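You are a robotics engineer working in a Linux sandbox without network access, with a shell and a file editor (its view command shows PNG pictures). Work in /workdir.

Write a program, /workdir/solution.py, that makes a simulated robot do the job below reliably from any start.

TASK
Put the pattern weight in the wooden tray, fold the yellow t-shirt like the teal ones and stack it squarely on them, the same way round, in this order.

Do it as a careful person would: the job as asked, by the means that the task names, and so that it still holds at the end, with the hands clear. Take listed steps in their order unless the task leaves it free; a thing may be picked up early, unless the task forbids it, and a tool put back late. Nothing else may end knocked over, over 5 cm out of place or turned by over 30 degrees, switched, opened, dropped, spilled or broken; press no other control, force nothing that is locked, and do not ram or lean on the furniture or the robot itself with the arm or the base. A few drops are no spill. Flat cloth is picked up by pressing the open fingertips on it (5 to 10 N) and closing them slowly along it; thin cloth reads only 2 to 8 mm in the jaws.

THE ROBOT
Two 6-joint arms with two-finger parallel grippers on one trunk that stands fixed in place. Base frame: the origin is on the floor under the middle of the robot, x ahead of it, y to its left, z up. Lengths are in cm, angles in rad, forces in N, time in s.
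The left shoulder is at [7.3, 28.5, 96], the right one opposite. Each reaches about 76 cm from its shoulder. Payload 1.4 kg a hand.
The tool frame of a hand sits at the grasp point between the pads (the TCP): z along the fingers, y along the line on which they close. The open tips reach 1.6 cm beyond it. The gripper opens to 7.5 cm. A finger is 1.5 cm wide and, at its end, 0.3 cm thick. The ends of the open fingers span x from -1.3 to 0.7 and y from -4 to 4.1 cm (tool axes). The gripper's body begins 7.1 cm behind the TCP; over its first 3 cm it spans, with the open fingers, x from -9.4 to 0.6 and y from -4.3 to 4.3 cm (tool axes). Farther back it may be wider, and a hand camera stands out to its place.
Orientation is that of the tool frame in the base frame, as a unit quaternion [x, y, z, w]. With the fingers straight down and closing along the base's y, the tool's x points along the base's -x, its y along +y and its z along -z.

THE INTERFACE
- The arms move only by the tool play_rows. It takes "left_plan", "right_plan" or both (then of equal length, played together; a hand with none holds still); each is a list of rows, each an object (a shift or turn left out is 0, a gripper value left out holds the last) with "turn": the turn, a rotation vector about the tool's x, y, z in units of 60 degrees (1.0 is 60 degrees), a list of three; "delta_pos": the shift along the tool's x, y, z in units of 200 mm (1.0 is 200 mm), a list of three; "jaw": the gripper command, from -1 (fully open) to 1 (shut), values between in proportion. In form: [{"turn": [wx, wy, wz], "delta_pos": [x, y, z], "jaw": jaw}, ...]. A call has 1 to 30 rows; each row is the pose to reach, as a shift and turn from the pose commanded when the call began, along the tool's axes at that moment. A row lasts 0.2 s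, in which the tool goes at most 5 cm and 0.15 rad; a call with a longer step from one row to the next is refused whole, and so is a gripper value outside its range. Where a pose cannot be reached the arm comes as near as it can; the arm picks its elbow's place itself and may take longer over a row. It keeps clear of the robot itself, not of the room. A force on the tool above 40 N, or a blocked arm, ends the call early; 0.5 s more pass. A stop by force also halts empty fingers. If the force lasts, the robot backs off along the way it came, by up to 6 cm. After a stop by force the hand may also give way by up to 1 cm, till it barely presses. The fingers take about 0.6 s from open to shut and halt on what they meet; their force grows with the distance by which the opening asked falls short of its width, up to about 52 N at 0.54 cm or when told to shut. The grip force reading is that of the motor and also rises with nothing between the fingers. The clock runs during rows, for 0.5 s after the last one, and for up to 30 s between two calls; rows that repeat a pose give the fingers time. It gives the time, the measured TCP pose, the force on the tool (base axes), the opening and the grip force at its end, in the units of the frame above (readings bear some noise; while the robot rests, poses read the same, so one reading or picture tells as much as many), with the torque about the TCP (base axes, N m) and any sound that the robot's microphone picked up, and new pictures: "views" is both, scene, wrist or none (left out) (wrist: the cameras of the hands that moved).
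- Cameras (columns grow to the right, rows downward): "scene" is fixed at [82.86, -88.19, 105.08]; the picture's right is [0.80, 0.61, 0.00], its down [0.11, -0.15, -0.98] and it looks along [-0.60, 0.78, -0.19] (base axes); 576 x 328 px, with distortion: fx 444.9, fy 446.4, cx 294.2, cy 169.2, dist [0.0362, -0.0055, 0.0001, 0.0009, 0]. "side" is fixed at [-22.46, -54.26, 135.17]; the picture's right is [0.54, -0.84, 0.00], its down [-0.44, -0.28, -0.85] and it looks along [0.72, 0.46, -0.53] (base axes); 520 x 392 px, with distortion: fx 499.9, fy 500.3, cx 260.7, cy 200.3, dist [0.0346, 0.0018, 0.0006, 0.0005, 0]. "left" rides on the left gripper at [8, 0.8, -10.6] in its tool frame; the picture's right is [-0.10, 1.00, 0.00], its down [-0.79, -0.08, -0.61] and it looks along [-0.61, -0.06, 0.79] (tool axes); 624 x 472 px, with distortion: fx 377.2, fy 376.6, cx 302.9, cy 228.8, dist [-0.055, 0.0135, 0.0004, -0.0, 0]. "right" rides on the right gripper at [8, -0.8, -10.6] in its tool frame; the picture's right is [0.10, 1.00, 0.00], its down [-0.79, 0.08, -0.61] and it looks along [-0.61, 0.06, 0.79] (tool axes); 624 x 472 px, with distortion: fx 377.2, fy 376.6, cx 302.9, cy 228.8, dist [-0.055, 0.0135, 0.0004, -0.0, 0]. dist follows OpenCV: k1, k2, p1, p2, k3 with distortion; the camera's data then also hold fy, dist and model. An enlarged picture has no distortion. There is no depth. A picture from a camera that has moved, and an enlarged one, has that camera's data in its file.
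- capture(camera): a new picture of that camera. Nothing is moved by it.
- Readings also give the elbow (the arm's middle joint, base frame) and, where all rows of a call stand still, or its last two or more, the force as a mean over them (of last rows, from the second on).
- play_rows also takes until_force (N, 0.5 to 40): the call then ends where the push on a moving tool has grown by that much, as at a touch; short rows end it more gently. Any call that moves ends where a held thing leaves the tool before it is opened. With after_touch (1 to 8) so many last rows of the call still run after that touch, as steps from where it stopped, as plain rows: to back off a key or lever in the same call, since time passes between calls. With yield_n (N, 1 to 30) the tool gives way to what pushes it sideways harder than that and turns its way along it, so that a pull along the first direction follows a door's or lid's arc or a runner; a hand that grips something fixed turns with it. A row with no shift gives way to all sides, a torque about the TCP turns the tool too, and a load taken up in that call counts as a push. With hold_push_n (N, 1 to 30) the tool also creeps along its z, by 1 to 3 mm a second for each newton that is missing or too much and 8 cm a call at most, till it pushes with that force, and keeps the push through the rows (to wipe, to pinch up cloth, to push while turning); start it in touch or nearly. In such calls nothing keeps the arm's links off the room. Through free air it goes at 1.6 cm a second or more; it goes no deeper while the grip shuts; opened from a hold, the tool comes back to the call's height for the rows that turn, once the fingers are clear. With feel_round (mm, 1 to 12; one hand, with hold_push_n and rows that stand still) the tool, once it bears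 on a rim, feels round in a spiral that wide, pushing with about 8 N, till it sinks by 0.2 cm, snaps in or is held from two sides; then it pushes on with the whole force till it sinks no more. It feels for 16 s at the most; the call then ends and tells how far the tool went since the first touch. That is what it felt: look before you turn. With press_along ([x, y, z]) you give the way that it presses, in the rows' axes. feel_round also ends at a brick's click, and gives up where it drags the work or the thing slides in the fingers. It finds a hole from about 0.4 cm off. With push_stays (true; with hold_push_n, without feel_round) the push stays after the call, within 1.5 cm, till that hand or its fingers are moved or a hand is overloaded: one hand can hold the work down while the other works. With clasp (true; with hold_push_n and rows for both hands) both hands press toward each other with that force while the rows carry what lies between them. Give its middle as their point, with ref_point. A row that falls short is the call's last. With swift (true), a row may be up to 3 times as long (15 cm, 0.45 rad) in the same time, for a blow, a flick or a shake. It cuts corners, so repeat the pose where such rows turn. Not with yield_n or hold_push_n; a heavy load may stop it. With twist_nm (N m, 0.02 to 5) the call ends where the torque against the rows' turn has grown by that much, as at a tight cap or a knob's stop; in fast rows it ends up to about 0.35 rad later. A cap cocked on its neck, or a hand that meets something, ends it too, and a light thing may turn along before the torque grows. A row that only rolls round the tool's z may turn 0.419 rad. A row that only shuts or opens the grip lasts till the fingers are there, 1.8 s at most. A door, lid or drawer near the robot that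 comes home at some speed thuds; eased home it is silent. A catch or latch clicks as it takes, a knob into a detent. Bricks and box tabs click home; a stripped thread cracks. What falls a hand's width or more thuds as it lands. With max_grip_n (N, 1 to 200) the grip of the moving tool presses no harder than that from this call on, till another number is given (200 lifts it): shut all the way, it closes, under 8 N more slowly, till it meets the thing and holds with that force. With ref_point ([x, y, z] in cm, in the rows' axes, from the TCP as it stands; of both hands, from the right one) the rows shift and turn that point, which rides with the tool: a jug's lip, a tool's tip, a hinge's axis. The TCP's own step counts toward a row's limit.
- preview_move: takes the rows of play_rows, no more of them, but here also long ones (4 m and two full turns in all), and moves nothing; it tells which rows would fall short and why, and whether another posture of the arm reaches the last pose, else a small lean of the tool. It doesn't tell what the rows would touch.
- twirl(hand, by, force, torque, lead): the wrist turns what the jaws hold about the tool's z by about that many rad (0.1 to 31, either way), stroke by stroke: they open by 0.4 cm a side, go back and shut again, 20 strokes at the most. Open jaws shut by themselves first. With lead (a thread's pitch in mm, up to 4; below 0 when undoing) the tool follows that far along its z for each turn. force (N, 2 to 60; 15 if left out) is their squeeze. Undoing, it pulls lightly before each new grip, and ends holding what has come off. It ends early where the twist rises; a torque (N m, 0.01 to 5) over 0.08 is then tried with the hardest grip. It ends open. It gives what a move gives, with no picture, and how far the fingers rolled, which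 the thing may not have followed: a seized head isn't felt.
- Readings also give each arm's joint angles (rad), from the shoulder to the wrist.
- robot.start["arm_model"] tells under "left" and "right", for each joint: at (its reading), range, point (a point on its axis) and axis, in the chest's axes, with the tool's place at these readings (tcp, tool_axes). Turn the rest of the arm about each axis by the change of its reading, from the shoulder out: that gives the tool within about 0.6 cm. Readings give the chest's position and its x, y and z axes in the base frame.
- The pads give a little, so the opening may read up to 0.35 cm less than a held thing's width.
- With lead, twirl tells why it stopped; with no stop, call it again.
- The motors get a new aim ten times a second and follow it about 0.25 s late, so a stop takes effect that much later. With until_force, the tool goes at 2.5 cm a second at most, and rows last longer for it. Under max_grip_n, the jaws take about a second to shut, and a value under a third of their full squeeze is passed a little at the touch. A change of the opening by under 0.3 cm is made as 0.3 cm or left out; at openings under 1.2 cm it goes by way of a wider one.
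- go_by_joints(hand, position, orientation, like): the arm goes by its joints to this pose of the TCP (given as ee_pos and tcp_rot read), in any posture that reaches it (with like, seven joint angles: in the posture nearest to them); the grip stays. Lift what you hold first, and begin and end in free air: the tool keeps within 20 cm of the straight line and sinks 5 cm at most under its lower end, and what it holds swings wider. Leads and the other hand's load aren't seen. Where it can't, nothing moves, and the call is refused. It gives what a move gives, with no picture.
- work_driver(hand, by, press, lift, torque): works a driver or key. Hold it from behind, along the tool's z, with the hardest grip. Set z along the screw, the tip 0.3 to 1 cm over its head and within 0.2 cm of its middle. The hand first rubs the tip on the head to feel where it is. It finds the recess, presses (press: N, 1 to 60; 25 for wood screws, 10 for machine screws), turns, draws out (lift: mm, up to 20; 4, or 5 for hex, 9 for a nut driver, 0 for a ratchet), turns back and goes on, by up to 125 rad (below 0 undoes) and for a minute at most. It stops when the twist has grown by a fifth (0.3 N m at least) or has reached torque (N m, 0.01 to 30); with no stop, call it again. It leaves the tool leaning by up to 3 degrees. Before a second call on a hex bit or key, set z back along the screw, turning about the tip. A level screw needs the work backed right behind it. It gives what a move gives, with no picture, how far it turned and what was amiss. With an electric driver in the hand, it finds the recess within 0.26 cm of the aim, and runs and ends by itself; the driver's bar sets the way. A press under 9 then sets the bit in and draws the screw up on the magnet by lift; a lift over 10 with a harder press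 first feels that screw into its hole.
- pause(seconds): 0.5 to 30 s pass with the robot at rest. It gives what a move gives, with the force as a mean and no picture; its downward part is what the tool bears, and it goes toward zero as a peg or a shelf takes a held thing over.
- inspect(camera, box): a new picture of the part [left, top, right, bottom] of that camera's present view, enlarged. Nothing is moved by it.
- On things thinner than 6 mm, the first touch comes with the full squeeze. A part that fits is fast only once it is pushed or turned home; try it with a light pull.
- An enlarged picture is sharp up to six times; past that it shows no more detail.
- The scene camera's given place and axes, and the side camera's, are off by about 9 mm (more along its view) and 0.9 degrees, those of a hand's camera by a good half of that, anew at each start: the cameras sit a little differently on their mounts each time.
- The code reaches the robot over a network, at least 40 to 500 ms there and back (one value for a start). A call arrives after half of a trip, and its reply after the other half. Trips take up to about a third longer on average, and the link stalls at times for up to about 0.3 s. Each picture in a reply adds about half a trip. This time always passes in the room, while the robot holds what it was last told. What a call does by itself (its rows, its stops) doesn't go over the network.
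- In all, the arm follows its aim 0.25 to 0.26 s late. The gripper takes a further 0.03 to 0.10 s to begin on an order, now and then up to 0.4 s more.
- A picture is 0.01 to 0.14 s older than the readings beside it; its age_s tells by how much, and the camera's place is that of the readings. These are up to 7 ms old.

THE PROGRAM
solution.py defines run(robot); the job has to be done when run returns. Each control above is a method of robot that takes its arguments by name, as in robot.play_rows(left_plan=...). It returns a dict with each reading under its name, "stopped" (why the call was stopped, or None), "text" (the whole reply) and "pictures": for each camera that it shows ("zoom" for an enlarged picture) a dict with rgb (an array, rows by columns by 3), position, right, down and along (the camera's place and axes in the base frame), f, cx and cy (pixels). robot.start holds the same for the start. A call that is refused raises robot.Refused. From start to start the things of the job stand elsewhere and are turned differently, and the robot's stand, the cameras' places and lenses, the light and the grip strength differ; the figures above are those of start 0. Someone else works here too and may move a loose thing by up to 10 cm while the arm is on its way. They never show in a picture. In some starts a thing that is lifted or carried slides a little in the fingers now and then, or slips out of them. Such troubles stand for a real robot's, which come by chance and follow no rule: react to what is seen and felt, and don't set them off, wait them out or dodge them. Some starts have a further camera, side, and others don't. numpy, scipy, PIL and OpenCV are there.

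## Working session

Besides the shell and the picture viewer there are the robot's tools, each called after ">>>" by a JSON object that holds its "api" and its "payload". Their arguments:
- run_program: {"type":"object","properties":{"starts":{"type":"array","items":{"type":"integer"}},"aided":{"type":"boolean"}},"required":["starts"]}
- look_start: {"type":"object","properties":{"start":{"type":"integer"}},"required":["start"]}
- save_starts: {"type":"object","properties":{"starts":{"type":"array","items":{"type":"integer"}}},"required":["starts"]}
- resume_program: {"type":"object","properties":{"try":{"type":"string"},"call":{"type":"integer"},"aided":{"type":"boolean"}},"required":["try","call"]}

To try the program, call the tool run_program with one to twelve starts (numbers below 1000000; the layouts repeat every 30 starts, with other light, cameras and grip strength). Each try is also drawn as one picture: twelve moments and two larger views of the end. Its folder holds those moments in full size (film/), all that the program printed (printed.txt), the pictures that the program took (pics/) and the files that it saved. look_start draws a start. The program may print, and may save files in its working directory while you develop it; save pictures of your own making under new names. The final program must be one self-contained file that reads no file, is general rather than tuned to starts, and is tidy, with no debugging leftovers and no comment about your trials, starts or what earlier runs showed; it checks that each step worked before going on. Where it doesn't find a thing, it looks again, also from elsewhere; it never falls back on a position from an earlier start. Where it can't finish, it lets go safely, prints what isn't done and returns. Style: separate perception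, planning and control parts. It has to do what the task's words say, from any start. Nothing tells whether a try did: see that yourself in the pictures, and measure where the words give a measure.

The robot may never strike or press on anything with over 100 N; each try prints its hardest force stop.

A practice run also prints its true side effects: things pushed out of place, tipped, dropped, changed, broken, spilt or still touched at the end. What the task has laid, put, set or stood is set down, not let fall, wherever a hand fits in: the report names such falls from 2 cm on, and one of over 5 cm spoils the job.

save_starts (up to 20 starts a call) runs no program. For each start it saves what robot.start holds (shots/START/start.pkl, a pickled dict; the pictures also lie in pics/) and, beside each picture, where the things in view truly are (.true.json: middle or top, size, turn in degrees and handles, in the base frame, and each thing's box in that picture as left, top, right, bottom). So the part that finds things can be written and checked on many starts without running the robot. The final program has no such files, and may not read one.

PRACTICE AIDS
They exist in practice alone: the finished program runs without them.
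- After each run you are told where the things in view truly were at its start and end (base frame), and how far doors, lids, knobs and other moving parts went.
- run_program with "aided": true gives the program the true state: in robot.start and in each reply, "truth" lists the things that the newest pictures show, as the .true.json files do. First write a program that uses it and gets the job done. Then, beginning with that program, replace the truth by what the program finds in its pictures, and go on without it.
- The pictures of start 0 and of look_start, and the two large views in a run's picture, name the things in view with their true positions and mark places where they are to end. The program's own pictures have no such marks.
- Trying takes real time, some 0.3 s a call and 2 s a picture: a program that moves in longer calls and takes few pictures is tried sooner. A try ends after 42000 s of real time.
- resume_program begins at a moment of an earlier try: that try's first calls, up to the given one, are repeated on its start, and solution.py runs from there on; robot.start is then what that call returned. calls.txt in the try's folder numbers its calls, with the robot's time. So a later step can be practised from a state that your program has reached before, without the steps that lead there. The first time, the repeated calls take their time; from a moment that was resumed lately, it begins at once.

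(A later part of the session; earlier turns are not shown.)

```bash
cd /workdir/dev; cat src/a_head.py src/e_shirt.py src/f_shirt.py; cat harness.py; cat fake.py
```

```text
"""Put the pattern weight in its tray, fold the yellow t-shirt and stack it on the teal ones.

Parts: geometry, perception (calibration, table map, things, shirt), planning, control and the job.
Lengths are in cm, angles in rad, and places in the robot's base frame.
"""
import functools
import itertools
import math
import re
from dataclasses import dataclass

import cv2
import numpy as np
from scipy import interpolate, ndimage, optimize, sparse
from scipy.spatial.transform import Rotation

HANDS = ('left', 'right')
SIDE = {'left': 1.0, 'right': -1.0}
TABLE_Z = 74.0
UP = np.array([0.0, 0.0, 1.0])


# ======================================================================================
# Perception: how the shirt lies
# ======================================================================================

class Pattern:
    """The flat t-shirt: x runs from the hem's middle to the collar, y across."""
    LENGTH, HALF_WIDTH = 38.5, 13.5
    HEM, ARMPIT, CUFF, SLEEVE_TIP, SHOULDER, NECK = np.array(
        [(0, HALF_WIDTH), (22.8, HALF_WIDTH), (22.3, 17.6), (29.0, 21.3), (34.7, 11.0), (LENGTH, 3.8)])
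    SCALE, ORIGIN = 4, np.array([-25.0, -45.0])

    def __init__(self):
        half = np.array([self.HEM, self.ARMPIT, self.CUFF, self.SLEEVE_TIP, self.SHOULDER, self.NECK])
        self.outline = np.vstack([half, half[::-1] * (1, -1)])
        mask = np.zeros((85 * self.SCALE, 90 * self.SCALE), np.uint8)
        cv2.fillPoly(mask, [np.round((self.outline - self.ORIGIN)[:, ::-1] * self.SCALE).astype(np.int32)], 1)
        beyond = (ndimage.distance_transform_edt(1 - mask) - ndimage.distance_transform_edt(mask)) / self.SCALE
        slope = np.dstack(np.gradient(ndimage.gaussian_filter(beyond, 1.5)))
        self.field = np.dstack([beyond, slope / (np.linalg.norm(slope, axis=-1, keepdims=True) + 1e-6)])

    def lookup(self, points):
        """For points in the pattern's frame: how far outside its outline, and the outline's normal."""
        cells = np.clip(np.round((points - self.ORIGIN) * self.SCALE).astype(int), 0, np.array(self.field.shape[:2]) - 1)
        found = self.field[cells[..., 0], cells[..., 1]]
        return found[..., 0], found[..., 1:]

    def agreement(self, points, normals):
        """How well outline points follow the pattern's; those inside it may be folds and cost nothing."""
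        beyond, own = self.lookup(points)
        along = np.clip((own * normals).sum(-1), 0, 1) ** 6
        return np.exp(-beyond ** 2 / 1.6) * along - 0.3 * np.clip(beyond - 0.7, 0, 4)

    def fit(self, patch, angles=np.radians(np.arange(0, 360, 6))):
        """The frame in which the pattern best explains a patch of cloth, and the length of outline that it explains."""
        points, normals = patch.rim(1.0)
        middle = np.array([0.55 * self.LENGTH, 0.0])

        def best_of(angles, centre, offsets):
            grid = np.array(list(itertools.product(offsets, repeat=2)))
            results = []
            for angle in angles:
                frame = Frame(centre, angle)
                scores = self.agreement(frame.local(points) + middle - grid[:, None], normals @ rot_z(angle)[:2, :2]).sum(1)
                results.append((scores.max(), angle, frame.world(grid[scores.argmax()])))
            return sorted(results, key=lambda result: -result[0])

        rough = best_of(angles, patch.middle, np.arange(-9, 9.1, 1.0))[:4]
        fine = [best_of(angle + np.radians(np.arange(-4, 5)), centre, np.arange(-1.25, 1.3, 0.25))[0] for _, angle, centre in rough]
        score, angle, centre = max(fine, key=lambda result: result[0])
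        return Frame(Frame(centre, angle).world(-middle), angle), score


PATTERN = Pattern()


def far_corners(patch):
    """Two points of a heap that stick out and lie far apart, the sharper one first."""
    points, _ = patch.rim(0.5)
    kernel = disc(3.5 * patch.chart.scale)
    sharp = 0.5 - patch.chart.sample(cv2.filter2D(patch.mask.astype(np.float32), -1, kernel / kernel.sum()), points)
    score = np.linalg.norm(points[:, None] - points, axis=-1) + 25 * (sharp[:, None] + sharp)
    return points[sorted(np.unravel_index(score.argmax(), score.shape), key=lambda k: -sharp[k])]


def end_corners(patch, angle):
    """The two corners of the straightest edge that faces about this way, the left one first."""
    points, normals = patch.rim(0.5)
    edges = []
    for turn in np.radians(np.arange(-45, 46, 3)):
        behind = (points @ heading(angle + turn)).max() - points @ heading(angle + turn)
        support = np.exp(-(behind / 1.6) ** 2) * np.clip(normals @ heading(angle + turn), 0, 1) ** 4
        edges.append((support.sum() * math.cos(0.8 * turn), angle + turn))
    local = Frame(patch.middle, max(edges)[1]).local(points)
    behind = local[:, 0].max() - local[:, 0]
    return points[[np.argmax(side * local[:, 1] - 0.9 * behind - np.maximum(behind - 5, 0)) for side in (1, -1)]]


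def find_neckline(views, top, height, width):
    """Looks for the dark arc of a front neckline near a frame on a shirt's top edge that points out of the collar.

    The arc is so wide a line. Gives how dark it is, and the frame that fits it best.
    """
    chart = TableMap(views, Frame(top.world((-4, 0)), top.angle), (20, 20), 8, height)
    shifts = np.array(list(itertools.product(np.arange(-2.5, 2.6, 0.25), repeat=2)))
    turns = np.radians([-12, 0, 12])
    arc = np.array([[(-0.5, 0) - headings(np.radians(np.arange(-70, 71, 5))) * (np.array([6.2, 5.0]) + beside) @ rot_z(turn)[:2, :2].T
                     for beside in (-width, 0, width)] for turn in turns])
    places = top.world(shifts[:, None, None, None] + arc)
    results = []
    for layer, weight in zip(chart.layers, chart.weights):
        light = chart.sample(ndimage.gaussian_filter(layer[..., 2], width * chart.scale / 4), places)
        clear = chart.sample((weight > 0) & ~is_bare(layer), places).min(2) > 0.9
        darker = np.minimum(light[:, :, 0], light[:, :, 2]) - light[:, :, 1]
        scores = (np.clip(darker, -0.05, 0.08) * clear).mean(-1)
        shift, turn = np.unravel_index(scores.argmax(), scores.shape)
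        results.append((scores.max(), Frame(top.world(shifts[shift]), top.angle + turns[turn])))
    return max(results, key=lambda result: result[0])


class Lie:
    """How the shirt lies: its patch, the pattern's frame on it, and the length of outline that the pattern explains."""
    BODY = np.array(list(itertools.product(np.arange(1.5, 33, 1.5), np.arange(-11, 11.1, 1.0))))
    MIDDLE = np.array(list(itertools.product(np.arange(4, 32, 0.5), np.arange(-10, 10.1, 0.25))))
    NECKLINE = 0.042

    def __init__(self, patch, frame, score=0.0):
        self.patch, self.frame, self.score = patch, frame, score
        self.along, self.across = heading(frame.angle), heading(frame.angle + math.pi / 2)

    @classmethod
    def fitted(cls, patch, expected):
        """With its collar in about the expected direction, unless another fits much better."""
        fits = [PATTERN.fit(patch, expected + np.radians(np.arange(*turns, 6))) for turns in ((-48, 49), (54, 307))]
        return cls(patch, *fits[int(fits[1][1] > fits[0][1] + 12)])

    def centred(self):
        """With the frame moved to the middle of the hem and between the shoulders, once the sides are folded in."""
        middle = np.mean([side * self.extent(side, 24, 33)[1] for side in (1, -1)])
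        hem = self.patch.exit(self.frame.world((12, middle)), -self.along, 20)
        return Lie(self.patch, Frame(hem, self.frame.angle))

    def cover(self):
        """The share of the pattern's body on which there is cloth."""
        return float((self.patch.distance(self.frame.world(self.BODY)) < 0).mean())

    def creases(self):
        """The share of the body on which narrow shades show creases."""
        chart, places = self.patch.chart, self.frame.world(self.MIDDLE)
        shades, weights = [], []
        for layer, weight in zip(chart.layers, chart.weights):
            fine, coarse = (ndimage.gaussian_filter(layer[..., 2], width * chart.scale) for width in (0.25, 0.9))
            shades.append(np.abs(chart.sample(fine - coarse, places)))
            weights.append(chart.sample(weight * ndimage.minimum_filter(weight > 0, 4 * chart.scale), places))
        return float((weighted_median(np.array(shades), np.array(weights)) > 0.05).mean())

    def extent(self, side, first, last):
        """The outermost point on one side within a stretch of the pattern's length, as its x and its distance from the middle."""
        local = self.frame.local(self.patch.outline) * (1, side)
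        return local[np.argmax(local[:, 1] - 100 * ((local[:, 0] < first) | (local[:, 0] > last)))]

    def neckline(self):
        top = Frame(self.frame.world((PATTERN.LENGTH, 0)), self.frame.angle)
        return find_neckline(self.patch.chart.views, top, 0.6, 0.5)[0]

    def is_face_up(self):
        return self.neckline() > self.NECKLINE

    def corner(self, start, end, side, reach, inset):
        """From a place of the pattern on toward one end of the cloth and then toward one side, keeping so far inside."""
        place = self.patch.exit(self.frame.world(start), end * self.along, 24) - inset[0] * end * self.along
        return self.patch.exit(place, side * self.across, reach) - inset[1] * side * self.across

    def hem_corner(self, side, inset=(1.2, 1.6)):
        return self.corner((19, 10.5 * side), -1, side, 7, inset)

    def shoulder(self, side):
        return self.corner((26, 9.5 * side), 1, side, 3.5, (1.3, 1.6))


def collar_darkness(views, box, height):
    """How plainly a neckline shows at the front end of a folded shirt."""
    return find_neckline(views, Frame(box.frame.world((PILE_SIZE[0] / 2 - 0.3, 0)), box.frame.angle), height, 0.8)[0]


def turned_to_collar(views, outline, height, expected):
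    """The box of a folded shirt, pointing to the end where its collar shows; in doubt, in the expected direction."""
    boxes = [square_up(outline, expected + quarter * math.pi / 2) for quarter in range(4)]
    return max(boxes, key=lambda box: collar_darkness(views, box, height) + 0.008 * math.cos(box.frame.angle - expected))


# ======================================================================================
# Planning: holding and laying cloth
# ======================================================================================

def pinch_poses(reach, places, closing, slack):
    """Poses that pinch at a place per hand and close along a direction, as far as the slack lets them turn."""
    options = []
    for tilt in (0.0, 0.3, 0.6):
        wanted = {}
        for hand, place in places.items():
            turn = np.clip(closing_yaw(hand, place, closing) - outward(hand, place), -slack, slack)
            wanted[hand] = Pose(at_height(place, 0.0), outward(hand, place) + turn, tilt)
        poses = reach.settle(wanted, Reach.LEVEL)
        if poses:
            flaw = 8 * max(max(abs(pose.lean) for pose in poses.values()) - 0.06, 0) + max(4.5 - reach.gap(poses), 0)
            if flaw == 0:
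                return poses
            options.append((flaw + tilt, poses))
    if not options:
        raise Blocked('the cloth is out of reach')
    return min(options, key=lambda option: option[0])[1]


def single_pinch(reach, places, closing):
    """The pose of the hand that best closes along a direction, at the first of these places where one can."""
    for place in places:
        options = []
        for hand in HANDS:
            poses = reach.settle({hand: Pose(at_height(place, 0.0), closing_yaw(hand, place, closing))}, Reach.LEVEL)
            if poses and abs(poses[hand].lean) < 0.1:
                askew = abs(wrap(poses[hand].yaw + math.pi / 2 - closing, math.pi))
                options.append((2 * askew + abs(poses[hand].tilt) + 0.02 * reach_distance(hand, place), poses))
        if options:
            return min(options, key=lambda option: option[0])[1]
    raise Blocked('the cloth is out of reach')


def edge_pinches(reach, places, closing, lean=0.0):
    """Poses that pinch side by side and both close along a direction."""
    wanted = {hand: Pose(at_height(place, 0), closing - SIDE[hand] * math.pi / 2, 0.3, -SIDE[hand] * lean) for hand, place in places.items()}
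    return reach.track([wanted], np.array([4.0, 0.7, 8.0]), wanted)[0]


def pair_frame(places):
    """The frame midway between a place per hand, turned so that the left hand's lies to its left."""
    left, right = places['left'][:2], places['right'][:2]
    return Frame((left + right) / 2, wrap(bearing(left - right) - math.pi / 2))


def uncrossed(places):
    """Two places shared out so that the arms need not cross."""
    return dict(zip(HANDS, sorted(places, key=lambda place: -place[1])))


class Span:
    """Two hands that hold an edge of cloth between them, each turned to that edge about as it was at the pinch."""

    def __init__(self, poses):
        self.frame = pair_frame({hand: pose.tip for hand, pose in poses.items()})
        self.width = length(poses['left'].tip - poses['right'].tip)
        self.turns = {hand: np.clip(wrap(pose.yaw - self.frame.angle), -0.5, 0.5) for hand, pose in poses.items()}

    def at(self, frame, along, height):
        lean = np.clip((26 - self.width) / 40, 0, 0.25)
        return {hand: Pose(at_height(frame.world((along, SIDE[hand] * self.width / 2)), height),
                           frame.angle + self.turns[hand], 0.15, SIDE[hand] * lean) for hand in HANDS}

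    def loosely_at(self, frame, height):
        """The same places, with the fingers pointing away from their shoulders."""
        return {hand: Pose(pose.tip, outward(hand, pose.tip), 0.3) for hand, pose in self.at(frame, 0, height).items()}

    def limit(self, reach, frame, distances, height, slant):
        """The first of these distances along the frame at which the hands can be without slanting more than this."""
        for along in distances:
            poses = reach.settle(self.at(frame, along, height))
            if poses and max(pose.slant() for pose in poses.values()) < slant:
                return along
        raise Blocked('there is no room to lay the cloth')


def between(first, second, share):
    return Frame(first.origin + share * (second.origin - first.origin), first.angle + share * (second.angle - first.angle))


def carry_over(poses, goals, profile, end_height, lean=0.0):
    """Stations that carry pinched cloth to a goal per hand; the profile gives shares of the way and heights."""
    stations = []
    for share, rise in profile:
        stations.append({})
        for hand, pose in poses.items():
            way = goals[hand] - pose.tip[:2]
            back = share * lean * (unit(way) @ heading(pose.yaw + math.pi / 2))
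            stations[-1][hand] = Pose(at_height(pose.tip[:2] + share * way, rise + share * end_height), pose.yaw, pose.tilt, pose.lean - back)
    return stations


def arc_profile(height):
    return [((1 - math.cos(angle)) / 2, height * math.sin(angle)) for angle in np.linspace(0, math.pi, 9)[1:]]


def roll_profile(height):
    return [(share, height * rise) for share, rise in ((0.03, 0.3), (0.12, 0.7), (0.25, 1), (0.75, 1), (0.9, 0.6), (1, 0))]


# ---- development harness (not part of the final program) ----
import pickle, time, traceback, json, os
np.set_printoptions(precision=1, suppress=True, linewidth=200)
LAYOUT={(52.6, -12.9): 0, (48.0, -8.1): 1, (53.7, -11.4): 2, (51.2, -7.0): 3, (35.7, 31.7): 4, (57.3, -4.3): 5, (55.1, 7.0): 6, (35.6, -0.3): 7, (41.2, -18.2): 8, (35.4, -7.8): 9, (40.2, -7.5): 10, (46.4, -7.7): 11, (52.1, -7.2): 12, (56.8, -6.1): 13, (49.8, -4.9): 14, (41.9, -11.3): 15, (46.1, -3.0): 16, (47.7, -18.1): 17, (53.0, -20.6): 18, (45.9, -5.0): 19, (39.4, -9.4): 20, (48.7, 0.9): 21, (49.3, -9.4): 22, (35.7, 27.2): 23, (43.2, -4.5): 24, (53.9, -4.4): 25, (51.4, -0.3): 26, (59.3, 6.5): 27, (56.9, -11.8): 28, (60.3, -8.5): 29}
class DEV:
    f = None; t0 = time.time(); n = 0; truth = {}; nchart = 0; bench = None; tag = ''
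def log(*a):
    if DEV.f is None: DEV.f = open('log.txt', 'w')
    print(*a, file=DEV.f, flush=True)
def note_truth(r):
    for t in r.get('truth') or []:
        if 'centre' in t: DEV.truth[t['name'] + ('0' if 'teal' in t['name'] and t['centre'][2] < 76 else '')] = t
def rgb_of(t):
    g = t[..., 2]; return np.clip(np.exp(np.stack([g - t[..., 1], g, g + t[..., 0]], -1)) * 190 - 8, 0, 255).astype(np.uint8)
def caller():
    st = [f.name for f in traceback.extract_stack()]
    skip = {'caller', 'call', 'send', 'play', 'run', 'take', '<module>', '_run_code', '_run_module_as_main', 'main', '_take', '<lambda>', 'devrun'}
    return '/'.join([s for s in st if s not in skip][-3:])
_take = Arms.take
def take(self, r):
    ts = self.reply['time_s']; _take(self, r); DEV.n += 1; note_truth(r); s = ''
    for h in HANDS:
        if h in getattr(DEV, 'moved', HANDS):
            p, R = self.reach.models[h].tool(self.aim[h], 0); p = p + TIP_Z * R[:, 2]
            s += f" |{h[0]} {self.tip(h) - (0, 0, 74)} e{self.tip(h) - p} F{np.round(r[h + '_ft_force']).astype(int)} w{r[h + '_gripper_width']:.2f}"
    if len(getattr(DEV, 'moved', HANDS)) == 2: s += ' g%.0f' % arm_gap(self.q)
    extra = [l for l in r['text'].split('\n') if any(w in l for w in ('out of reach', 'leant', 'sound', 'heard'))]
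    log(f"{DEV.n} t{r['time_s']:.0f} +{r['time_s'] - ts:.1f} R{time.time() - DEV.t0:.0f} {caller()}{s}", r['stopped'] or '', *extra)
Arms.take = take
_send = Arms.send
def send(self, rows, options):
    DEV.moved = list(rows[0][0]); _send(self, rows, options)
Arms.send = send
def slim(v):
    return dict(hand=v.hand, q=v.q, way=v.way, other_q=v.other_q, jpg=cv2.imencode('.png', v.rgb)[1], lens=v.lens, dist=v.dist, mount=v.mount, place=v.place, axes=v.axes, free=np.packbits(v.free) if v.free is not None else None)
def dump_chart(ch, tag):
    DEV.nchart += 1; name = f'ch{DEV.nchart:02d}_{tag}'
    cv2.imwrite(name + '.png', rgb_of(ch.tones))
    pickle.dump(dict(views=[slim(v) for v in ch.views], frame=(ch.frame.origin, ch.frame.angle), shape=ch.shape, scale=ch.scale, height=ch.height, truth=dict(DEV.truth), call=DEV.n, whites=DEV.bench.eyes.whites), open(name + '.pkl', 'wb'))
    log('CHART', name, 'call', DEV.n)
_settle = Bench.settle_in
def settle_in(self, views):
    DEV.bench = self
    pickle.dump([slim(v) for v in views], open('survey.pkl', 'wb'))
    _settle(self, views); dump_chart(self.cloth.chart, 'survey') if 0 else None
    log('misfit', self.eyes.misfit, 'friction', [np.degrees(f).round(2).tolist() for f in self.arms.friction.values()], 'options', len(self.viewpoints.options))
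    log('weight', self.weight, DEV.truth.get('pattern weight', {}).get('centre'), 'tray', self.tray, 'table', self.table)
Bench.settle_in = settle_in
def devrun(robot, body):
    note_truth(robot.start)
    y = DEV.truth.get('yellow t-shirt'); DEV.layout = y and LAYOUT.get(tuple(y['centre'][:2]))
    try: body(robot)
    except Exception:
        log(traceback.format_exc()); print(traceback.format_exc()[-200:])
    print('real %.0f' % (time.time() - DEV.t0))
def dry(robot): return type(robot).__name__ == 'Fake'
def shirt_truth():
    t = DEV.truth.get('yellow t-shirt'); return t and (t['lies_open'], round(t['top_z'] - 74, 1))
def restore(robot):
    import base64, zlib
    S = pickle.loads(zlib.decompress(base64.b64decode(STATE))); b = DEV.bench = Bench(robot); e = b.eyes = Eyes.__new__(Eyes); e.__dict__.update(S['eyes'])
    e.models = {h: ArmModel(h) for h in HANDS}
    for h, f in zip(HANDS, S['friction']): e.models[h].__dict__.update(S['models'][h]); b.arms.friction[h] = f
    b.reach = b.arms.reach = Reach(e.models); b.table = Frame(*S['table']); b.tray, b.pile = (Box(Frame(*S[k][:2]), S[k][2]) for k in ('tray', 'pile'))
    b.weight = b.tray.frame.origin; b.viewpoints = Viewpoints(e, b.has_room)
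    for h in HANDS:
        b.arms.restart(h); b.arms.anchor(h)
    return b
def snap(tag, centre=(46, -2), half=26, cam='scene'):
    robot = DEV.bench.arms.robot
    if dry(robot): return
    if not hasattr(DEV, 'cam'): DEV.cam = robot.capture(camera=cam)['pictures'][cam]; DEV.ns = 0
    c = DEV.cam; d = at_height(centre, 4) - c['position']; z = d @ c['along']; u, v = c['cx'] + c['f'] * (d @ c['right']) / z, c['cy'] + c['f'] * (d @ c['down']) / z; r = c['f'] * half / z
    H, W = c['rgb'].shape[:2]
    rep = robot.inspect(camera=cam, box=[int(max(u - r, 0)), int(max(v - 0.55 * r, 0)), int(min(u + r, W - 1)), int(min(v + 0.55 * r, H - 1))])
    DEV.ns += 1; cv2.imwrite(f'sn{DEV.ns:02d}_{tag}.png', rep['pictures']['zoom']['rgb'][..., ::-1])
def face_truth():
    t = DEV.truth.get('yellow t-shirt'); return t and 'own_corners' in t and round(cv2.contourArea(np.array(t['own_corners'], np.float32)[:, :2].copy(), True))
def teal():
    return ' '.join('%s(%.1f %.1f %.0f)' % (k[-1], *t['centre'][:2], t['yaw'] + 90) for k, t in sorted(DEV.truth.items()) if 'teal' in k)
def show(p): return {h[0]: (q.tip[:2], np.degrees(q.angles()).round().astype(int)) for h, q in p.items()}
_see = Bench.see_cloth
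def see_cloth(self, *a, **k):
    c = _see(self, *a, **k); dump_chart(c.chart, traceback.extract_stack()[-2].name[:5]); log('LOOK', shirt_truth(), face_truth(), 'area', round(c.area)); return c
Bench.see_cloth = see_cloth
_pinch = ClothHands.pinch
def pinch(self, poses, *a, **k):
    log('PINCH', show(poses)); json.dump([p.tip[:2].tolist() for p in poses.values()], open(f'mk{DEV.nchart:02d}_{DEV.n}.json', 'w')); return _pinch(self, poses, *a, **k)
ClothHands.pinch = pinch
_binit = Blocked.__init__
def binit(self, *a): log('BLOCKED', *a, caller()); _binit(self, *a)
Blocked.__init__ = binit
_plan = Pusher.plan
def plan(self, start, miss, crowding):
    p = _plan(self, start, miss, crowding); log('PLAN', start.origin, round(math.degrees(start.angle)), 'miss %.1f' % miss(state_of(start)), [(s.hand[0], int(s.quarter), float(s.offset), float(s.distance)) for s in p[:1]], len(p)); return p
Pusher.plan = plan
_ready = SpreadStep.is_ready
def is_ready(self, lie, pat):
    r = _ready(self, lie, pat); log('LIE', r, lie.frame.origin, round(math.degrees(lie.frame.angle)), round(lie.score), round(lie.cover(), 2), 'cr %.3f nk %.3f' % (lie.creases(), lie.neckline()), [lie.extent(s, 21, 29) for s in (1, -1)]); return r
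SpreadStep.is_ready = is_ready
def profile(lie):
    L = lie.frame.local(lie.patch.outline); out = []
    for x in (2, 6, 12, 18, 22, 26, 30, 33, 35):
        m = np.abs(L[:, 0] - x) < 0.4; out.append('%d:%.1f/%.1f' % (x, -L[m, 1].min(), L[m, 1].max()) if m.any() else '')
    log('PROFILE', L[:, 0].min().round(1), L[:, 0].max().round(1), *out)
_roll = FoldStep.roll_collar
def roll_collar(self, strip): profile(strip); return _roll(self, strip)
FoldStep.roll_collar = roll_collar
_draw = StackStep.draw_on
def draw_on(self, packet): log('PACKET', DEV.n, packet.frame.origin, round(math.degrees(packet.frame.angle)), packet.size, 'PILE', self.bench.pile.frame.origin, round(math.degrees(self.bench.pile.frame.angle)), self.bench.pile.size, teal()); return _draw(self, packet)
StackStep.draw_on = draw_on
def yellow():
    t = DEV.truth.get('yellow t-shirt'); return t and 'Y(%.1f %.1f %.1f) %s' % (*t['centre'], t.get('size'))
_fp = PileMover.look
def look(self, *a):
    _fp(self, *a); p = self.bench.pile; log('PILE', p.frame.origin, round(math.degrees(p.frame.angle)), p.size, teal())
PileMover.look = look
_chart = Bench.chart
def chart(self, *a, **k): DEV.chart = _chart(self, *a, **k); return DEV.chart
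Bench.chart = chart
# dry run: kinematics only, pictures rendered from an ortho mosaic of an old run
from c4 import *
import runpy
class Fake:
    class Refused(Exception): pass
    def __init__(s,k):
        s.start=pickle.load(open(f'/workdir/shots/{k}/start.pkl','rb'))
        V,T,M,G=load(f'../runs/007_start{k}');prep(V,G);s.G=G
        s.ch=TableMap(V,Frame(np.array([50.,-8]),0),(110,170),6,0.7);s.im=rgb_of(s.ch.tones)[:,:,::-1].copy()
        s.im=np.clip(s.im+cv2.GaussianBlur(np.random.default_rng(0).normal(size=s.im.shape[:2])*14,(0,0),1.5)[...,None],0,255).astype(np.uint8)
        s.start['truth']=list(T.values());s.st=dict(s.start);s.pose={h:forward(h,read_joints(s.start,h)) for h in HANDS}
        s.v={h:View(h,s.start['pictures'][h],read_joints(s.start,h),0,0) for h in HANDS};s.weight=True
    def rep(s,views=()):
        r=dict(s.st);r['pictures']={};r['text']=''
        for h in HANDS:
            q=inverse(h,*s.pose[h]);sg=SIDE[h]
            r[h+'_joint angles']=[-sg*q[0],q[1],0,q[2],q[3],sg*q[4]+math.pi/2,-sg*q[5]]
            if h in views:
                v=s.v[h];p,R=s.pose[h];v.place=p+R@v.mount[0];v.axes=R@v.mount[1]
                if not hasattr(v,'rr'): v.rr=v.rays(np.moveaxis(np.indices((472,624))[::-1],0,-1).reshape(-1,2))
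                c=s.ch.cells(meet_plane(v.place,v.rr@v.axes.T,0.3)).reshape(472,624,2)[...,::-1].astype(np.float32)
                im=cv2.remap(s.im,np.ascontiguousarray(c),None,cv2.INTER_LINEAR,borderValue=(170,170,170));im[s.G[h]]=30
                r['pictures'][h]=dict(s.start['pictures'][h],rgb=im,position=v.place,right=v.axes[:,0],down=v.axes[:,1],along=v.axes[:,2])
        return r
    def paint(s,P):
        if not hasattr(s,'bg'):
            m=grown(is_yellow(s.ch.tones),10);s.bg=s.im.copy();s.bg[m]=np.median(s.im[is_bare(s.ch.tones)],0)
        s.im=s.bg.copy();cv2.fillPoly(s.im,[np.round(s.ch.cells(P)[:,::-1]).astype(np.int32)],(190,158,60));s.weight=False
    def go_by_joints(s,hand,position,orientation,like=None):
        s.pose[hand]=(np.array(position),Rotation.from_quat(orientation).as_matrix());return s.rep()
    def pause(s,seconds): return s.rep()
    def play_rows(s,**k):
        mv=[]
        for h in HANDS:
            if h+'_plan' not in k: continue
            mv.append(h);p0,R0=s.pose[h];pp,Rp=p0,R0;assert len(k[h+'_plan'])<=30
            for i,r in enumerate(k[h+'_plan']):
                p=p0+R0@np.array(r['delta_pos'])*20;R=R0@rot_vec(np.array(r['turn'])*np.pi/3)
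                if length(p-pp)>15 or length(turn_between(Rp,R))>0.45: print('TOO LONG',h,i,p)
                if joint_margins(inverse(h,p,R)).min()<-0.15: print('UNREACH',h,p)
                pp,Rp=p,R
                if 'jaw' in r: w=(1-r['jaw'])*3.75;s.st[h+'_gripper_width']=max(w,4.7 if s.weight else 0.4)
            s.pose[h]=(p,R);n=len(k[h+'_plan'])
        g=arm_gap({h:inverse(h,*s.pose[h]) for h in HANDS})
        if g<0: print('GAP',round(g,1))
        s.st['time_s']+=0.2*n+0.6
        return s.rep(mv if k.get('views') in('wrist','both') else ())
if __name__=='__main__':
    for k in sys.argv[1:]:
        os.chdir('/workdir/dev');f=Fake(int(k));os.makedirs('/workdir/tmp/fake',exist_ok=True);os.chdir('/workdir/tmp/fake');runpy.run_path(os.environ.get('S','/workdir/solution.py'))['run'](f);print(k,f.st['time_s'])
```

```bash
cd /workdir/dev; cat src/g_ctrl.py; grep -n "^def \|^class \|    def " src/d_map.py src/f_plan.py src/f_push.py | cut -d: -f1,3- | sed 's/src\///'
```

```text
# ======================================================================================
# Control: moving the arms
# ======================================================================================

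class Arms:
    """Plays paths of joint angles, making up for the joints' friction and the wrists' slowness."""
    FRICTION = np.radians([0.38, 1.2, 1.0, 0.9, 0.68, 0.6])
    LEAD = np.array([0.0, 0.0, 0.0, 0.8, 0.6, 0.7])
    HARMLESS = (1.2, 0.1)

    def __init__(self, robot):
        self.robot, self.reply = robot, robot.start
        self.reach = Reach({hand: ArmModel(hand) for hand in HANDS})
        self.q = {hand: read_joints(self.reply, hand) for hand in HANDS}
        self.aim, self.sent, self.pose, self.adrift = {}, {}, {}, set()
        self.way = {hand: np.zeros(6) for hand in HANDS}
        self.drive = {hand: np.zeros(6) for hand in HANDS}
        self.friction = {hand: self.FRICTION.copy() for hand in HANDS}
        for hand in HANDS:
            self.restart(hand)

    def take(self, reply):
        self.reply = reply
        for hand in HANDS:
            q = read_joints(reply, hand)
            self.way[hand] = np.clip(self.way[hand] + (q - self.q[hand]) / 0.01, -1, 1)
            self.q[hand] = q

    def restart(self, hand):
        """Go on from the measured pose, as the commanded one is known only roughly."""
        self.aim[hand], self.sent[hand], self.drive[hand] = self.q[hand], forward(hand, self.q[hand]), np.zeros(6)
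        self.pose[hand] = self.reach.pose(hand, self.q[hand])
        self.adrift.add(hand)

    def anchor(self, hand):
        """In free air, make the robot's commanded pose the one that is assumed here."""
        place, axes = self.sent[hand]
        try:
            self.take(self.robot.go_by_joints(hand=hand, position=place.tolist(), like=list(self.reply[hand + '_joint angles']),
                                              orientation=Rotation.from_matrix(axes).as_quat().tolist()))
        except self.robot.Refused:
            return
        if self.reply['stopped']:
            self.restart(hand)
        else:
            self.adrift.discard(hand)

    def tip(self, hand):
        place, axes = self.reach.models[hand].tool(self.q[hand], self.way[hand])
        return place + TIP_Z * axes[:, 2]

    def opening(self, hand):
        return self.reply[hand + '_gripper_width']

    def commands(self, hand, path):
        """The joint angles to ask for so that the arm follows this path."""
        before, asked = self.aim[hand], []
        drive = self.drive[hand]
        for q, after in zip(path, path[1:] + path[-1:]):
            drive = np.clip(drive + (q - before) / 0.005, -1, 1)
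            wanted = q + drive * self.friction[hand] + self.LEAD * np.clip(after - q, -0.2, 0.2)
            asked.append(np.clip(wanted, JOINT_LOW - (0, 0, 0.1, 0, 0, 0) + 0.01, JOINT_HIGH - 0.01))
            before = q
        self.aim[hand], self.drive[hand] = path[-1], drive
        return asked

    def play(self, paths, openings=None, settle=0, **options):
        """Follow a list of joint angles per hand, one for each row; openings gives the jaws' gap per row."""
        if least_gap(self.aim, paths) < min(0.0, arm_gap(self.aim) - 0.5):
            raise Blocked('the arms would meet')
        paths = {hand: list(path) + [path[-1]] * settle for hand, path in paths.items()}
        asked = {hand: [forward(hand, q) for q in self.commands(hand, path)] for hand, path in paths.items()}
        rows, before = [], {hand: self.sent[hand] for hand in paths}
        for i in range(len(next(iter(paths.values())))):
            steps = {hand: (asked[hand][i][0] - before[hand][0], turn_between(before[hand][1], asked[hand][i][1])) for hand in paths}
            parts = max(max(math.ceil(length(shift) / 14.5), math.ceil(length(turn) / 0.43), 1) for shift, turn in steps.values())
            for share in np.arange(1, parts + 1) / parts:
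                poses = {hand: (before[hand][0] + share * shift, before[hand][1] @ rot_vec(share * turn))
                         for hand, (shift, turn) in steps.items()}
                rows.append((poses, openings[i] if openings and i < len(openings) else None))
            before = rows[-1][0]
        for first in range(0, len(rows), 30):
            last = first + 30 >= len(rows)
            self.send(rows[first:first + 30], {key: value for key, value in options.items() if last or key != 'views'})

    def send(self, rows, options):
        plans = {}
        for hand in rows[0][0]:
            place, axes = self.sent[hand]
            plan = plans[hand + '_plan'] = []
            for poses, opening in rows:
                plan.append({'delta_pos': ((poses[hand][0] - place) @ axes / 20).tolist(),
                             'turn': (turn_between(axes, poses[hand][1]) / (math.pi / 3)).tolist()})
                if opening is not None:
                    plan[-1]['jaw'] = 1 - 2 * float(opening) / JAW_OPEN
        self.take(self.robot.play_rows(**plans, swift=True, **options))
        self.sent.update(rows[-1][0])
        shortfalls = np.array(re.findall(r'short by ([\d.]+) cm and ([\d.]+) rad', self.reply['text']), float).reshape(-1, 2)
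        if self.reply['stopped'] or (shortfalls > self.HARMLESS).any():
            for hand in rows[0][0]:
                self.restart(hand)
            raise Blocked(self.reply['stopped'] or 'a pose is out of reach')
        if len(shortfalls):
            self.adrift.update(rows[0][0])

    def learn_friction(self):
        """After a long move that has settled: shift the friction estimates by part of what is left over."""
        for hand in HANDS:
            left_over = (self.aim[hand] - self.q[hand]) * np.trunc(self.drive[hand])
            self.friction[hand] = np.clip(self.friction[hand] + 0.25 * np.clip(left_over, -0.008, 0.008),
                                          0.4 * self.FRICTION, 1.8 * self.FRICTION)

    def travel(self, goals, opening=None, clearance=10.0, **options):
        """Go through free air to these joint angles, one arm after the other where they would meet."""
        orders = [[goals]] + [[{hand: goals[hand]} for hand in order] for order in itertools.permutations(goals)]
        plans = []
        for order in orders:
            now, legs, gap = dict(self.aim), [], 1.5
            for leg in order:
                legs.append(joint_path(now, leg, clearance))
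                gap = min(gap, least_gap(now, legs[-1]))
                now.update(leg)
            plans.append((gap, legs))
        for paths in max(plans, key=lambda plan: plan[0])[1]:
            self.play(paths, [opening], **options)

    def go(self, poses, opening=None, **options):
        """Travel to these poses."""
        poses = self.reach.track([poses], Reach.LOOSE, poses)[0]
        self.travel({hand: self.reach.joints(hand, pose) for hand, pose in poses.items()}, opening, **options)
        self.pose.update(poses)

    def poses(self, hands):
        return {hand: self.pose[hand] for hand in hands}

    def follow(self, rows, openings=None, stiffness=Reach.LOOSE, **options):
        """Pass through poses per hand, one for each row, as nearly in their orientation as the arms can."""
        track = self.reach.track(rows, stiffness, self.poses(rows[0]))
        self.play({hand: [self.reach.joints(hand, poses[hand]) for poses in track] for hand in rows[0]}, openings, **options)
        self.pose.update(track[-1])

    def glide(self, stations, speed=20.0, opening=None, **options):
        """Pass smoothly through these stations."""
        self.follow(rows_through([self.poses(stations[0]), *stations], speed), [opening], **options)

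    def shift(self, hands, shift, speed=20.0, **options):
        self.glide([shifted(self.poses(hands), shift)], speed, **options)

    def jaws(self, hands, opening, **options):
        self.play({hand: [self.aim[hand]] for hand in hands}, [opening], **options)

    def rest(self, hands=HANDS, opening=JAW_OPEN):
        goals = {hand: REST[hand] for hand in hands}
        goals = {hand: q for hand, q in goals.items() if length(q - self.aim[hand]) > 0.02}
        if goals:
            self.travel(goals, opening)
        for hand in self.adrift.intersection(hands):
            self.anchor(hand)

    def clear(self, hands):
        """Open these hands, raise those that are down at the table, and rest them."""
        self.jaws(hands, JAW_OPEN, settle=1)
        low = [hand for hand in hands if self.tip(hand)[2] < TABLE_Z + 12]
        if low:
            self.pose.update({hand: self.reach.pose(hand, self.aim[hand]) for hand in low})
            self.shift(low, 12 * UP)
        self.rest(hands)

    def view(self, hand):
        return View(hand, self.reply['pictures'][hand], self.q[hand], self.way[hand], self.q[other_hand(hand)])
d_map.py:def log_tones(rgb):
d_map.py:def table_tone(views, gripper):
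d_map.py:def is_yellow(tones):
d_map.py:def is_wood(tones):
d_map.py:def is_teal(tones):
d_map.py:def is_bare(tones):
d_map.py:def disc(radius):
d_map.py:def opened(mask, radius):
d_map.py:def closed(mask, radius):
d_map.py:def grown(mask, radius):
d_map.py:def blobs(mask):
d_map.py:class Eyes:
d_map.py:    def __init__(self, views):
d_map.py:    def prepare(self, view):
d_map.py:class TableMap:
d_map.py:    def __init__(self, views, frame, size, scale, height):
d_map.py:    def lay(view, points):
d_map.py:    def world(self, cells):
d_map.py:    def cells(self, places):
d_map.py:    def sample(self, image, places):
d_map.py:    def area(self, mask):
d_map.py:    def depth(self, mask):
d_map.py:    def outline(self, mask):
d_map.py:    def covered(self, frame, size):
d_map.py:def weighted_median(values, weights):
d_map.py:class Box:
d_map.py:    def corners(self):
d_map.py:    def distance(self, places):
d_map.py:class Patch:
d_map.py:    def __init__(self, chart, mask):
d_map.py:    def distance(self, places):
d_map.py:    def rim(self, spacing):
d_map.py:    def exit(self, start, direction, reach=16.0):
d_map.py:    def inner_point(self, wanted, depth, allowed=True):
d_map.py:def fit_box(outline):
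d_map.py:    def box_of(v):
d_map.py:def find_table(chart, anchor):
d_map.py:def find_tray(chart, table):
d_map.py:def find_weight(chart):
d_map.py:    def ring(image, inner, outer):
d_map.py:def gloss(views, place):
d_map.py:def square_up(outline, angle):
d_map.py:def find_teal(chart, loaded=False):
d_map.py:def find_cloth(chart, leave_out=()):
f_plan.py:class Unfinished(Exception):
f_plan.py:class Blocked(Exception):
f_plan.py:def mirrored(hand, degrees):
f_plan.py:class Pose:
f_plan.py:    def axes(self):
f_plan.py:    def angles(self):
f_plan.py:    def slant(self):
f_plan.py:    def moved(self, shift):
f_plan.py:    def toward(self, other, share):
f_plan.py:def shifted(poses, shift):
f_plan.py:def outward(hand, place):
f_plan.py:def reach_distance(hand, places):
f_plan.py:def closing_yaw(hand, place, closing):
f_plan.py:class Reach:
f_plan.py:    def __init__(self, models):
f_plan.py:    def joints(self, hand, pose):
f_plan.py:    def pose(self, hand, q):
f_plan.py:    def strains(self, poses):
f_plan.py:    def gap(self, poses):
f_plan.py:    def reaches(self, poses):
f_plan.py:    def settle(self, wanted, stiffness=LOOSE, start=None):
f_plan.py:        def poses_at(angles):
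f_plan.py:        def misfits(angles):
f_plan.py:    def track(self, rows, stiffness, start):
f_plan.py:def rows_through(stations, speed):
f_plan.py:def joint_path(starts, goals, clearance):
f_plan.py:def least_gap(starts, paths):
f_plan.py:class Viewpoints:
f_plan.py:    def __init__(self, eyes, allowed):
f_plan.py:    def quality(self, points):
f_plan.py:    def choose(self, centre, radius, count, hands=HANDS):
f_plan.py:class Terrain:
f_plan.py:    def __init__(self, table, obstacles):
f_plan.py:    def cell(self, place):
f_plan.py:    def handover(self, start):
f_plan.py:    def route(self, start, goal, strain):
f_plan.py:def choose_site(table, obstacles):
f_push.py:class Stroke:
f_push.py:class Pusher:
f_push.py:    def __init__(self, reach):
f_push.py:    def pose(self, hand, place, direction, side, tilt=0.0, lead=LEAD):
f_push.py:    def best_lead(self, hand, place, direction):
f_push.py:    def lead(self, hand, places, directions):
f_push.py:    def advance(self, states, quarter, offset, distance):
f_push.py:    def plan(self, start, miss, crowding):
f_push.py:    def outcome(self, frame, stroke):
f_push.py:    def rows(self, frame, stroke):
f_push.py:def state_of(frame):
f_push.py:def on_pile(states, along, across):
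f_push.py:def miss_of(goal, tolerance, turn_tolerance):
f_push.py:    def miss(states):
f_push.py:def crowding_of(table, home, obstacles):
f_push.py:    def crowding(states, touch):
```

```bash
cd /workdir/dev; cat y4.py y6.py lab.sh mf.py t22.py; grep -h "PROFILE\|PACKET" ../runs/03[0-4]_start7/log.txt
```

```text
def flat(robot):
    b = restore(robot); b.site = choose_site(b.table, [b.tray, b.pile])
    lie = Lie.fitted(b.see_cloth(b.site.world((19, 0)), 26, 5), b.site.angle + math.pi)
    return b, lie
def wrist(hand, tag):
    rgb = DEV.bench.arms.reply['pictures'][hand]['rgb']; DEV.ns = getattr(DEV, 'ns', 0) + 1
    cv2.imwrite(f'sn{DEV.ns:02d}_{tag}.png', rgb[90:340, 150:460, ::-1])
F0 = Frame(np.array([61.78308507469274, -0.7659846151691769]), 3.124139)
def body(robot):
    b = restore(robot); S = FoldStep(b); S.fold_sleeve = lambda *a: None
    StackStep(b).run(S.run(Lie(None, F0)))
def run(robot): devrun(robot, body)
#!/bin/bash
# lab.sh RUN [cols w]
cd /workdir/dev; date; python3 mt.py $1 . ${2:-4} ${3:-380}; grep -hE "^(LOOK|PROFILE|PACKET|BLOCKED|MARK|PLAN|PILE|STACK|Trace)" ../runs/$1*/log.txt | sed 's/array//g; s/np.float64//g' | cut -c1-200; grep -h "pinch/follow" ../runs/$1*/log.txt | grep -oE "\|[lr] | w0\.[0-9]*" | tr -d '\n' | sed 's/|[lr] |/|/g'; echo
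# python3 mf.py RUN anchor-regex offsets(comma) width cols [starts]
from ld import *
import re
run,pat,offs,w,cols=sys.argv[1],sys.argv[2],list(map(int,sys.argv[3].split(','))),int(sys.argv[4]),int(sys.argv[5]);ks=sys.argv[6:];ims=[];lab=[]
for d in ([f'../runs/{run}_start{k}' for k in ks] or sorted(glob.glob(f'../runs/{run}_start*'),key=lambda s:int(s.split('start')[1]))):
    fs=sorted(glob.glob(d+'/ch*.pkl'));a=[i for i,f in enumerate(fs) if re.search(pat,os.path.basename(f))]
    if pat.isupper():
        L=open(d+'/log.txt').read();a=[L[:L.index('\n'+pat)].count('\nCHART')] if '\n'+pat in L else []
    if not a: continue
    for o in offs:
        if a[0]+o>=len(fs): ims.append(np.zeros((w,w,3),np.uint8));lab.append('');continue
        f=fs[a[0]+o];n=os.path.basename(f)[:-4]
        D=pickle.load(open(f,'rb'));im=cv2.imread(f[:-4]+'.png');ch=TableMap.__new__(TableMap);ch.frame,ch.shape,ch.scale=Frame(*D['frame']),D['shape'],D['scale']
        k=w/(im.shape[0]-10*ch.scale);im=cv2.resize(im,None,fx=k,fy=k,interpolation=cv2.INTER_CUBIC);t=D['truth'].get('yellow t-shirt',{});s=''
        if 'own_corners' in t:
            for p,c in zip(t['own_corners']+[t['neck']],((0,0,255),(255,0,0),(255,0,255),(255,255,0),(0,200,0))): cv2.circle(im,np.round(ch.cells(p[:2])[::-1]*k).astype(int).tolist(),3,c,1,cv2.LINE_AA)
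            s=' %.2f'%t['lies_open']
        for P in sum([json.load(open(g)) for g in glob.glob(d+'/mk'+n[2:4]+'_*')],[]): cv2.drawMarker(im,np.round(ch.cells(P)[::-1]*k).astype(int).tolist(),(0,0,0),cv2.MARKER_TILTED_CROSS,7,1)
        c=(im.shape[0]-w)//2;ims.append(im[c:c+w,c:c+w]);lab.append(d.split('start')[1]+' '+n[2:]+s)
cv2.imwrite('/workdir/tmp/m.png',mont(ims,cols,w,w,lab));print(len(ims))
from ld import *
run=sys.argv[1]
for d in sorted(glob.glob(f'../runs/{run}_start*'),key=lambda s:int(s.split('start')[1])):
    L=open(d+'/log.txt').read()
    if '\nPACKET' not in L: continue
    fs=sorted(glob.glob(d+'/ch*.pkl'));a=L[:L.index('\nPACKET')].count('\nCHART')
    if a>=len(fs): continue
    T=pickle.load(open(fs[a],'rb'))['truth'];p=T['folded teal t-shirt'];y=T['yellow t-shirt'];F=Frame(np.array(p['centre'][:2]),math.radians(p['yaw']+90))
    print(d[-2:],'c',F.local(np.array(y['centre'][:2])),'neck',F.local(np.array(y['neck'][:2])),'corners',*F.local(np.array(y['corners'])[:,:2]),'hem',*F.local(np.array(y['own_corners'])[:2,:2]))
PROFILE 1.4 39.5 2:11.0/10.2 6:10.6/9.9 12:10.4/9.3 18:10.0/8.8 22:9.6/8.2 26:9.4/8.1 30:9.6/7.8 33:9.7/7.5 35:9.7/7.1
PROFILE 1.7 38.0 2:6.5/-0.8 6:7.1/10.1 12:9.1/8.3 18:10.0/5.7 22:10.0/6.5 26:9.6/7.6 30:9.7/7.8 33:9.7/7.5 35:9.5/7.5
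PROFILE 1.7 38.0 2:6.5/-0.8 6:7.1/10.1 12:9.1/8.3 18:10.0/5.7 22:10.0/6.5 26:9.6/7.6 30:9.7/7.8 33:9.7/7.5 35:9.5/7.5
PACKET Box(frame=Frame(origin=array([53.3, -0.2]), angle=np.float64(-0.13125892207480971)), size=array([19.2, 20.4]))
PROFILE 0.8 38.0 2:5.9/10.3 6:6.7/10.6 12:9.4/8.4 18:11.8/7.3 22:18.5/7.1 26:20.6/6.9 30:15.9/7.1 33:11.6/6.9 35:8.3/6.9
PROFILE 0.8 38.4 2:5.7/7.6 6:6.6/10.8 12:7.4/8.4 18:7.8/7.2 22:7.5/7.0 26:6.9/6.9 30:6.9/6.9 33:6.3/6.9 35:6.0/6.9
PROFILE 1.1 39.3 2:10.2/9.9 6:10.1/9.7 12:10.2/9.3 18:10.0/8.7 22:9.8/8.2 26:9.4/8.1 30:9.6/7.8 33:9.7/7.5 35:9.7/7.1
PROFILE 1.5 39.3 2:9.1/7.7 6:9.4/8.4 12:9.9/8.8 18:10.0/8.7 22:9.8/8.2 26:9.4/8.1 30:9.7/7.8 33:9.7/7.5 35:9.7/7.1
PROFILE -0.3 37.3 2:8.0/8.8 6:8.0/8.8 12:7.1/8.4 18:8.6/9.3 22:8.5/9.1 26:8.8/8.7 30:8.8/8.4 33:8.9/8.1 35:8.1/8.1
PACKET 72 [53.1  0.1] 0 [19.  20.6] PILE [31.3 -0.9] -3 [18.6 16.8] t(32.1 -1.5 -3) 0(32.4 -1.4 -4)
```

```bash
cd /workdir/dev; sed -n '/^class Box/,/^def find_table/p;/^def square_up/,$p' src/d_map.py; sed -n '/^def choose_site/,$p' src/f_plan.py; grep -n "PILE_SIZE\b.*=\|PILE_HEIGHT.*=" src/d_map.py
```

```text
class Box:
    """A rectangle on the table: its middle and direction, and its length and width."""
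    frame: Frame
    size: np.ndarray

    def corners(self):
        return self.frame.world(np.array([[1, 1], [1, -1], [-1, -1], [-1, 1]]) * self.size / 2)

    def distance(self, places):
        beyond = np.abs(self.frame.local(places)) - self.size / 2
        return np.linalg.norm(np.maximum(beyond, 0), axis=-1) + np.minimum(beyond.max(-1), 0)


class Patch:
    """An area of any shape on a map."""

    def __init__(self, chart, mask):
        self.chart, self.mask = chart, mask
        self.depth, self.outline = chart.depth(mask), chart.outline(mask)
        self.middle, self.area = chart.places[mask].mean(0), chart.area(mask)

    def distance(self, places):
        return -self.chart.sample(self.depth, places)

    def rim(self, spacing):
        """Evenly spaced points of the smoothed outline, and its outward normals there."""
        line = ndimage.gaussian_filter1d(self.outline, 0.25 * self.chart.scale, axis=0, mode='wrap')
        run = np.concatenate([[0], np.cumsum(np.linalg.norm(np.diff(line, axis=0), axis=1))])
        points = np.column_stack([np.interp(np.arange(0, run[-1], spacing), run, line[:, i]) for i in (0, 1)])
        normals = (np.roll(points, -1, 0) - np.roll(points, 1, 0))[:, ::-1] * (1, -1)
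        normals /= np.linalg.norm(normals, axis=1, keepdims=True) + 1e-9
        return points, normals * np.sign((normals * (points - self.middle)).sum())

    def exit(self, start, direction, reach=16.0):
        """The last place within the patch on a line from the start; the start itself if there is none."""
        places = start + np.arange(0, reach, 0.1)[:, None] * direction
        inside = np.flatnonzero(self.distance(places) < 0)
        return places[inside[-1]] if len(inside) else np.array(start)

    def inner_point(self, wanted, depth, allowed=True):
        """The allowed place nearest to the wanted one that lies at least so deep within the patch."""
        depths = np.where(allowed, self.depth, -1)
        places = self.chart.places[depths >= min(depth, depths.max())]
        return places[np.linalg.norm(places - wanted, axis=1).argmin()]


def fit_box(outline):
    """The rectangle whose sides best follow an outline; its length is the longer side."""
    middle, size, angle = cv2.minAreaRect(outline.astype(np.float32))

    def box_of(v):
        return Box(Frame(v[:2], v[2]), v[3:])

    fits = [optimize.least_squares(lambda v: box_of(v).distance(outline), [*middle, math.radians(angle) + turn, *size],
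                                   loss='cauchy', f_scale=0.3) for turn in (0.0, 0.4, -0.4)]
    box = box_of(min(fits, key=lambda fit: fit.cost).x)
    if box.size[1] > box.size[0]:
        box = Box(Frame(box.frame.origin, box.frame.angle + math.pi / 2), box.size[::-1])
    return box


def find_table(chart, anchor):
def square_up(outline, angle):
    """The rectangle round an outline whose length lies about in this direction."""
    box = fit_box(outline)
    frame = Frame(box.frame.origin, angle + wrap(box.frame.angle - angle, math.pi / 2))
    low, high = np.percentile(frame.local(outline), [2, 98], axis=0)
    return Box(Frame(frame.world((low + high) / 2), frame.angle), high - low)


def find_teal(chart, loaded=False):
    """The mask of the teal shirts, with the yellow one if it lies on them, or None."""
    found = blobs(opened(is_teal(chart.tones) | (is_yellow(chart.tones) & loaded), 0.6 * chart.scale))
    return found[0] if found and chart.area(found[0]) > 200 else None


def find_cloth(chart, leave_out=()):
    """The mask of the yellow shirt, or None."""
    yellow = is_yellow(chart.tones)
    for place, radius in leave_out:
        yellow &= np.linalg.norm(chart.places - place, axis=-1) > radius
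    found = blobs(opened(closed(yellow, 0.3 * chart.scale), 0.4 * chart.scale))
    return found[0] if found and chart.area(found[0]) > 120 else None
def choose_site(table, obstacles):
    """Where to spread the shirt: a frame at the place of its collar that points toward its hem."""
    body = np.array(list(itertools.product(np.linspace(2.5, PATTERN.LENGTH + 1, 8), np.linspace(-14, 14, 7))))
    sleeves = np.array(list(itertools.product((9, 16), (-19, -16, 16, 19))))
    best = []
    for x, y, angle in itertools.product(np.arange(23, 46, 1.0), np.arange(-30, 31, 1.5), np.radians(np.arange(-50, 51, 10))):
        site = Frame(np.array([x, y]), angle)
        far = max(reach_distance(hand, site.world((PATTERN.LENGTH - 3, 8 * SIDE[hand]))) for hand in HANDS)
        shoulders = {hand: site.world((4, 11 * SIDE[hand])) for hand in HANDS}
        cost = far + 12 * abs(wrap(angle - table.angle))
        cost += sum(1.5 * max(28 - reach_distance(hand, place), 0) + 3 * max(27 - place[0], 0) for hand, place in shoulders.items())
        for points, weight in ((site.world(body), 8.0), (site.world(sleeves), 2.0)):
            room = min(table.local(points)[:, 0].min(), *(box.distance(points).min() for box in obstacles))
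            cost += weight * max(1.5 - room, 0)
        best.append((cost, site))
    return min(best, key=lambda option: option[0])[1]
269:PILE_SIZE, PILE_HEIGHT = np.array([19.2, 17.3]), 4.0
```

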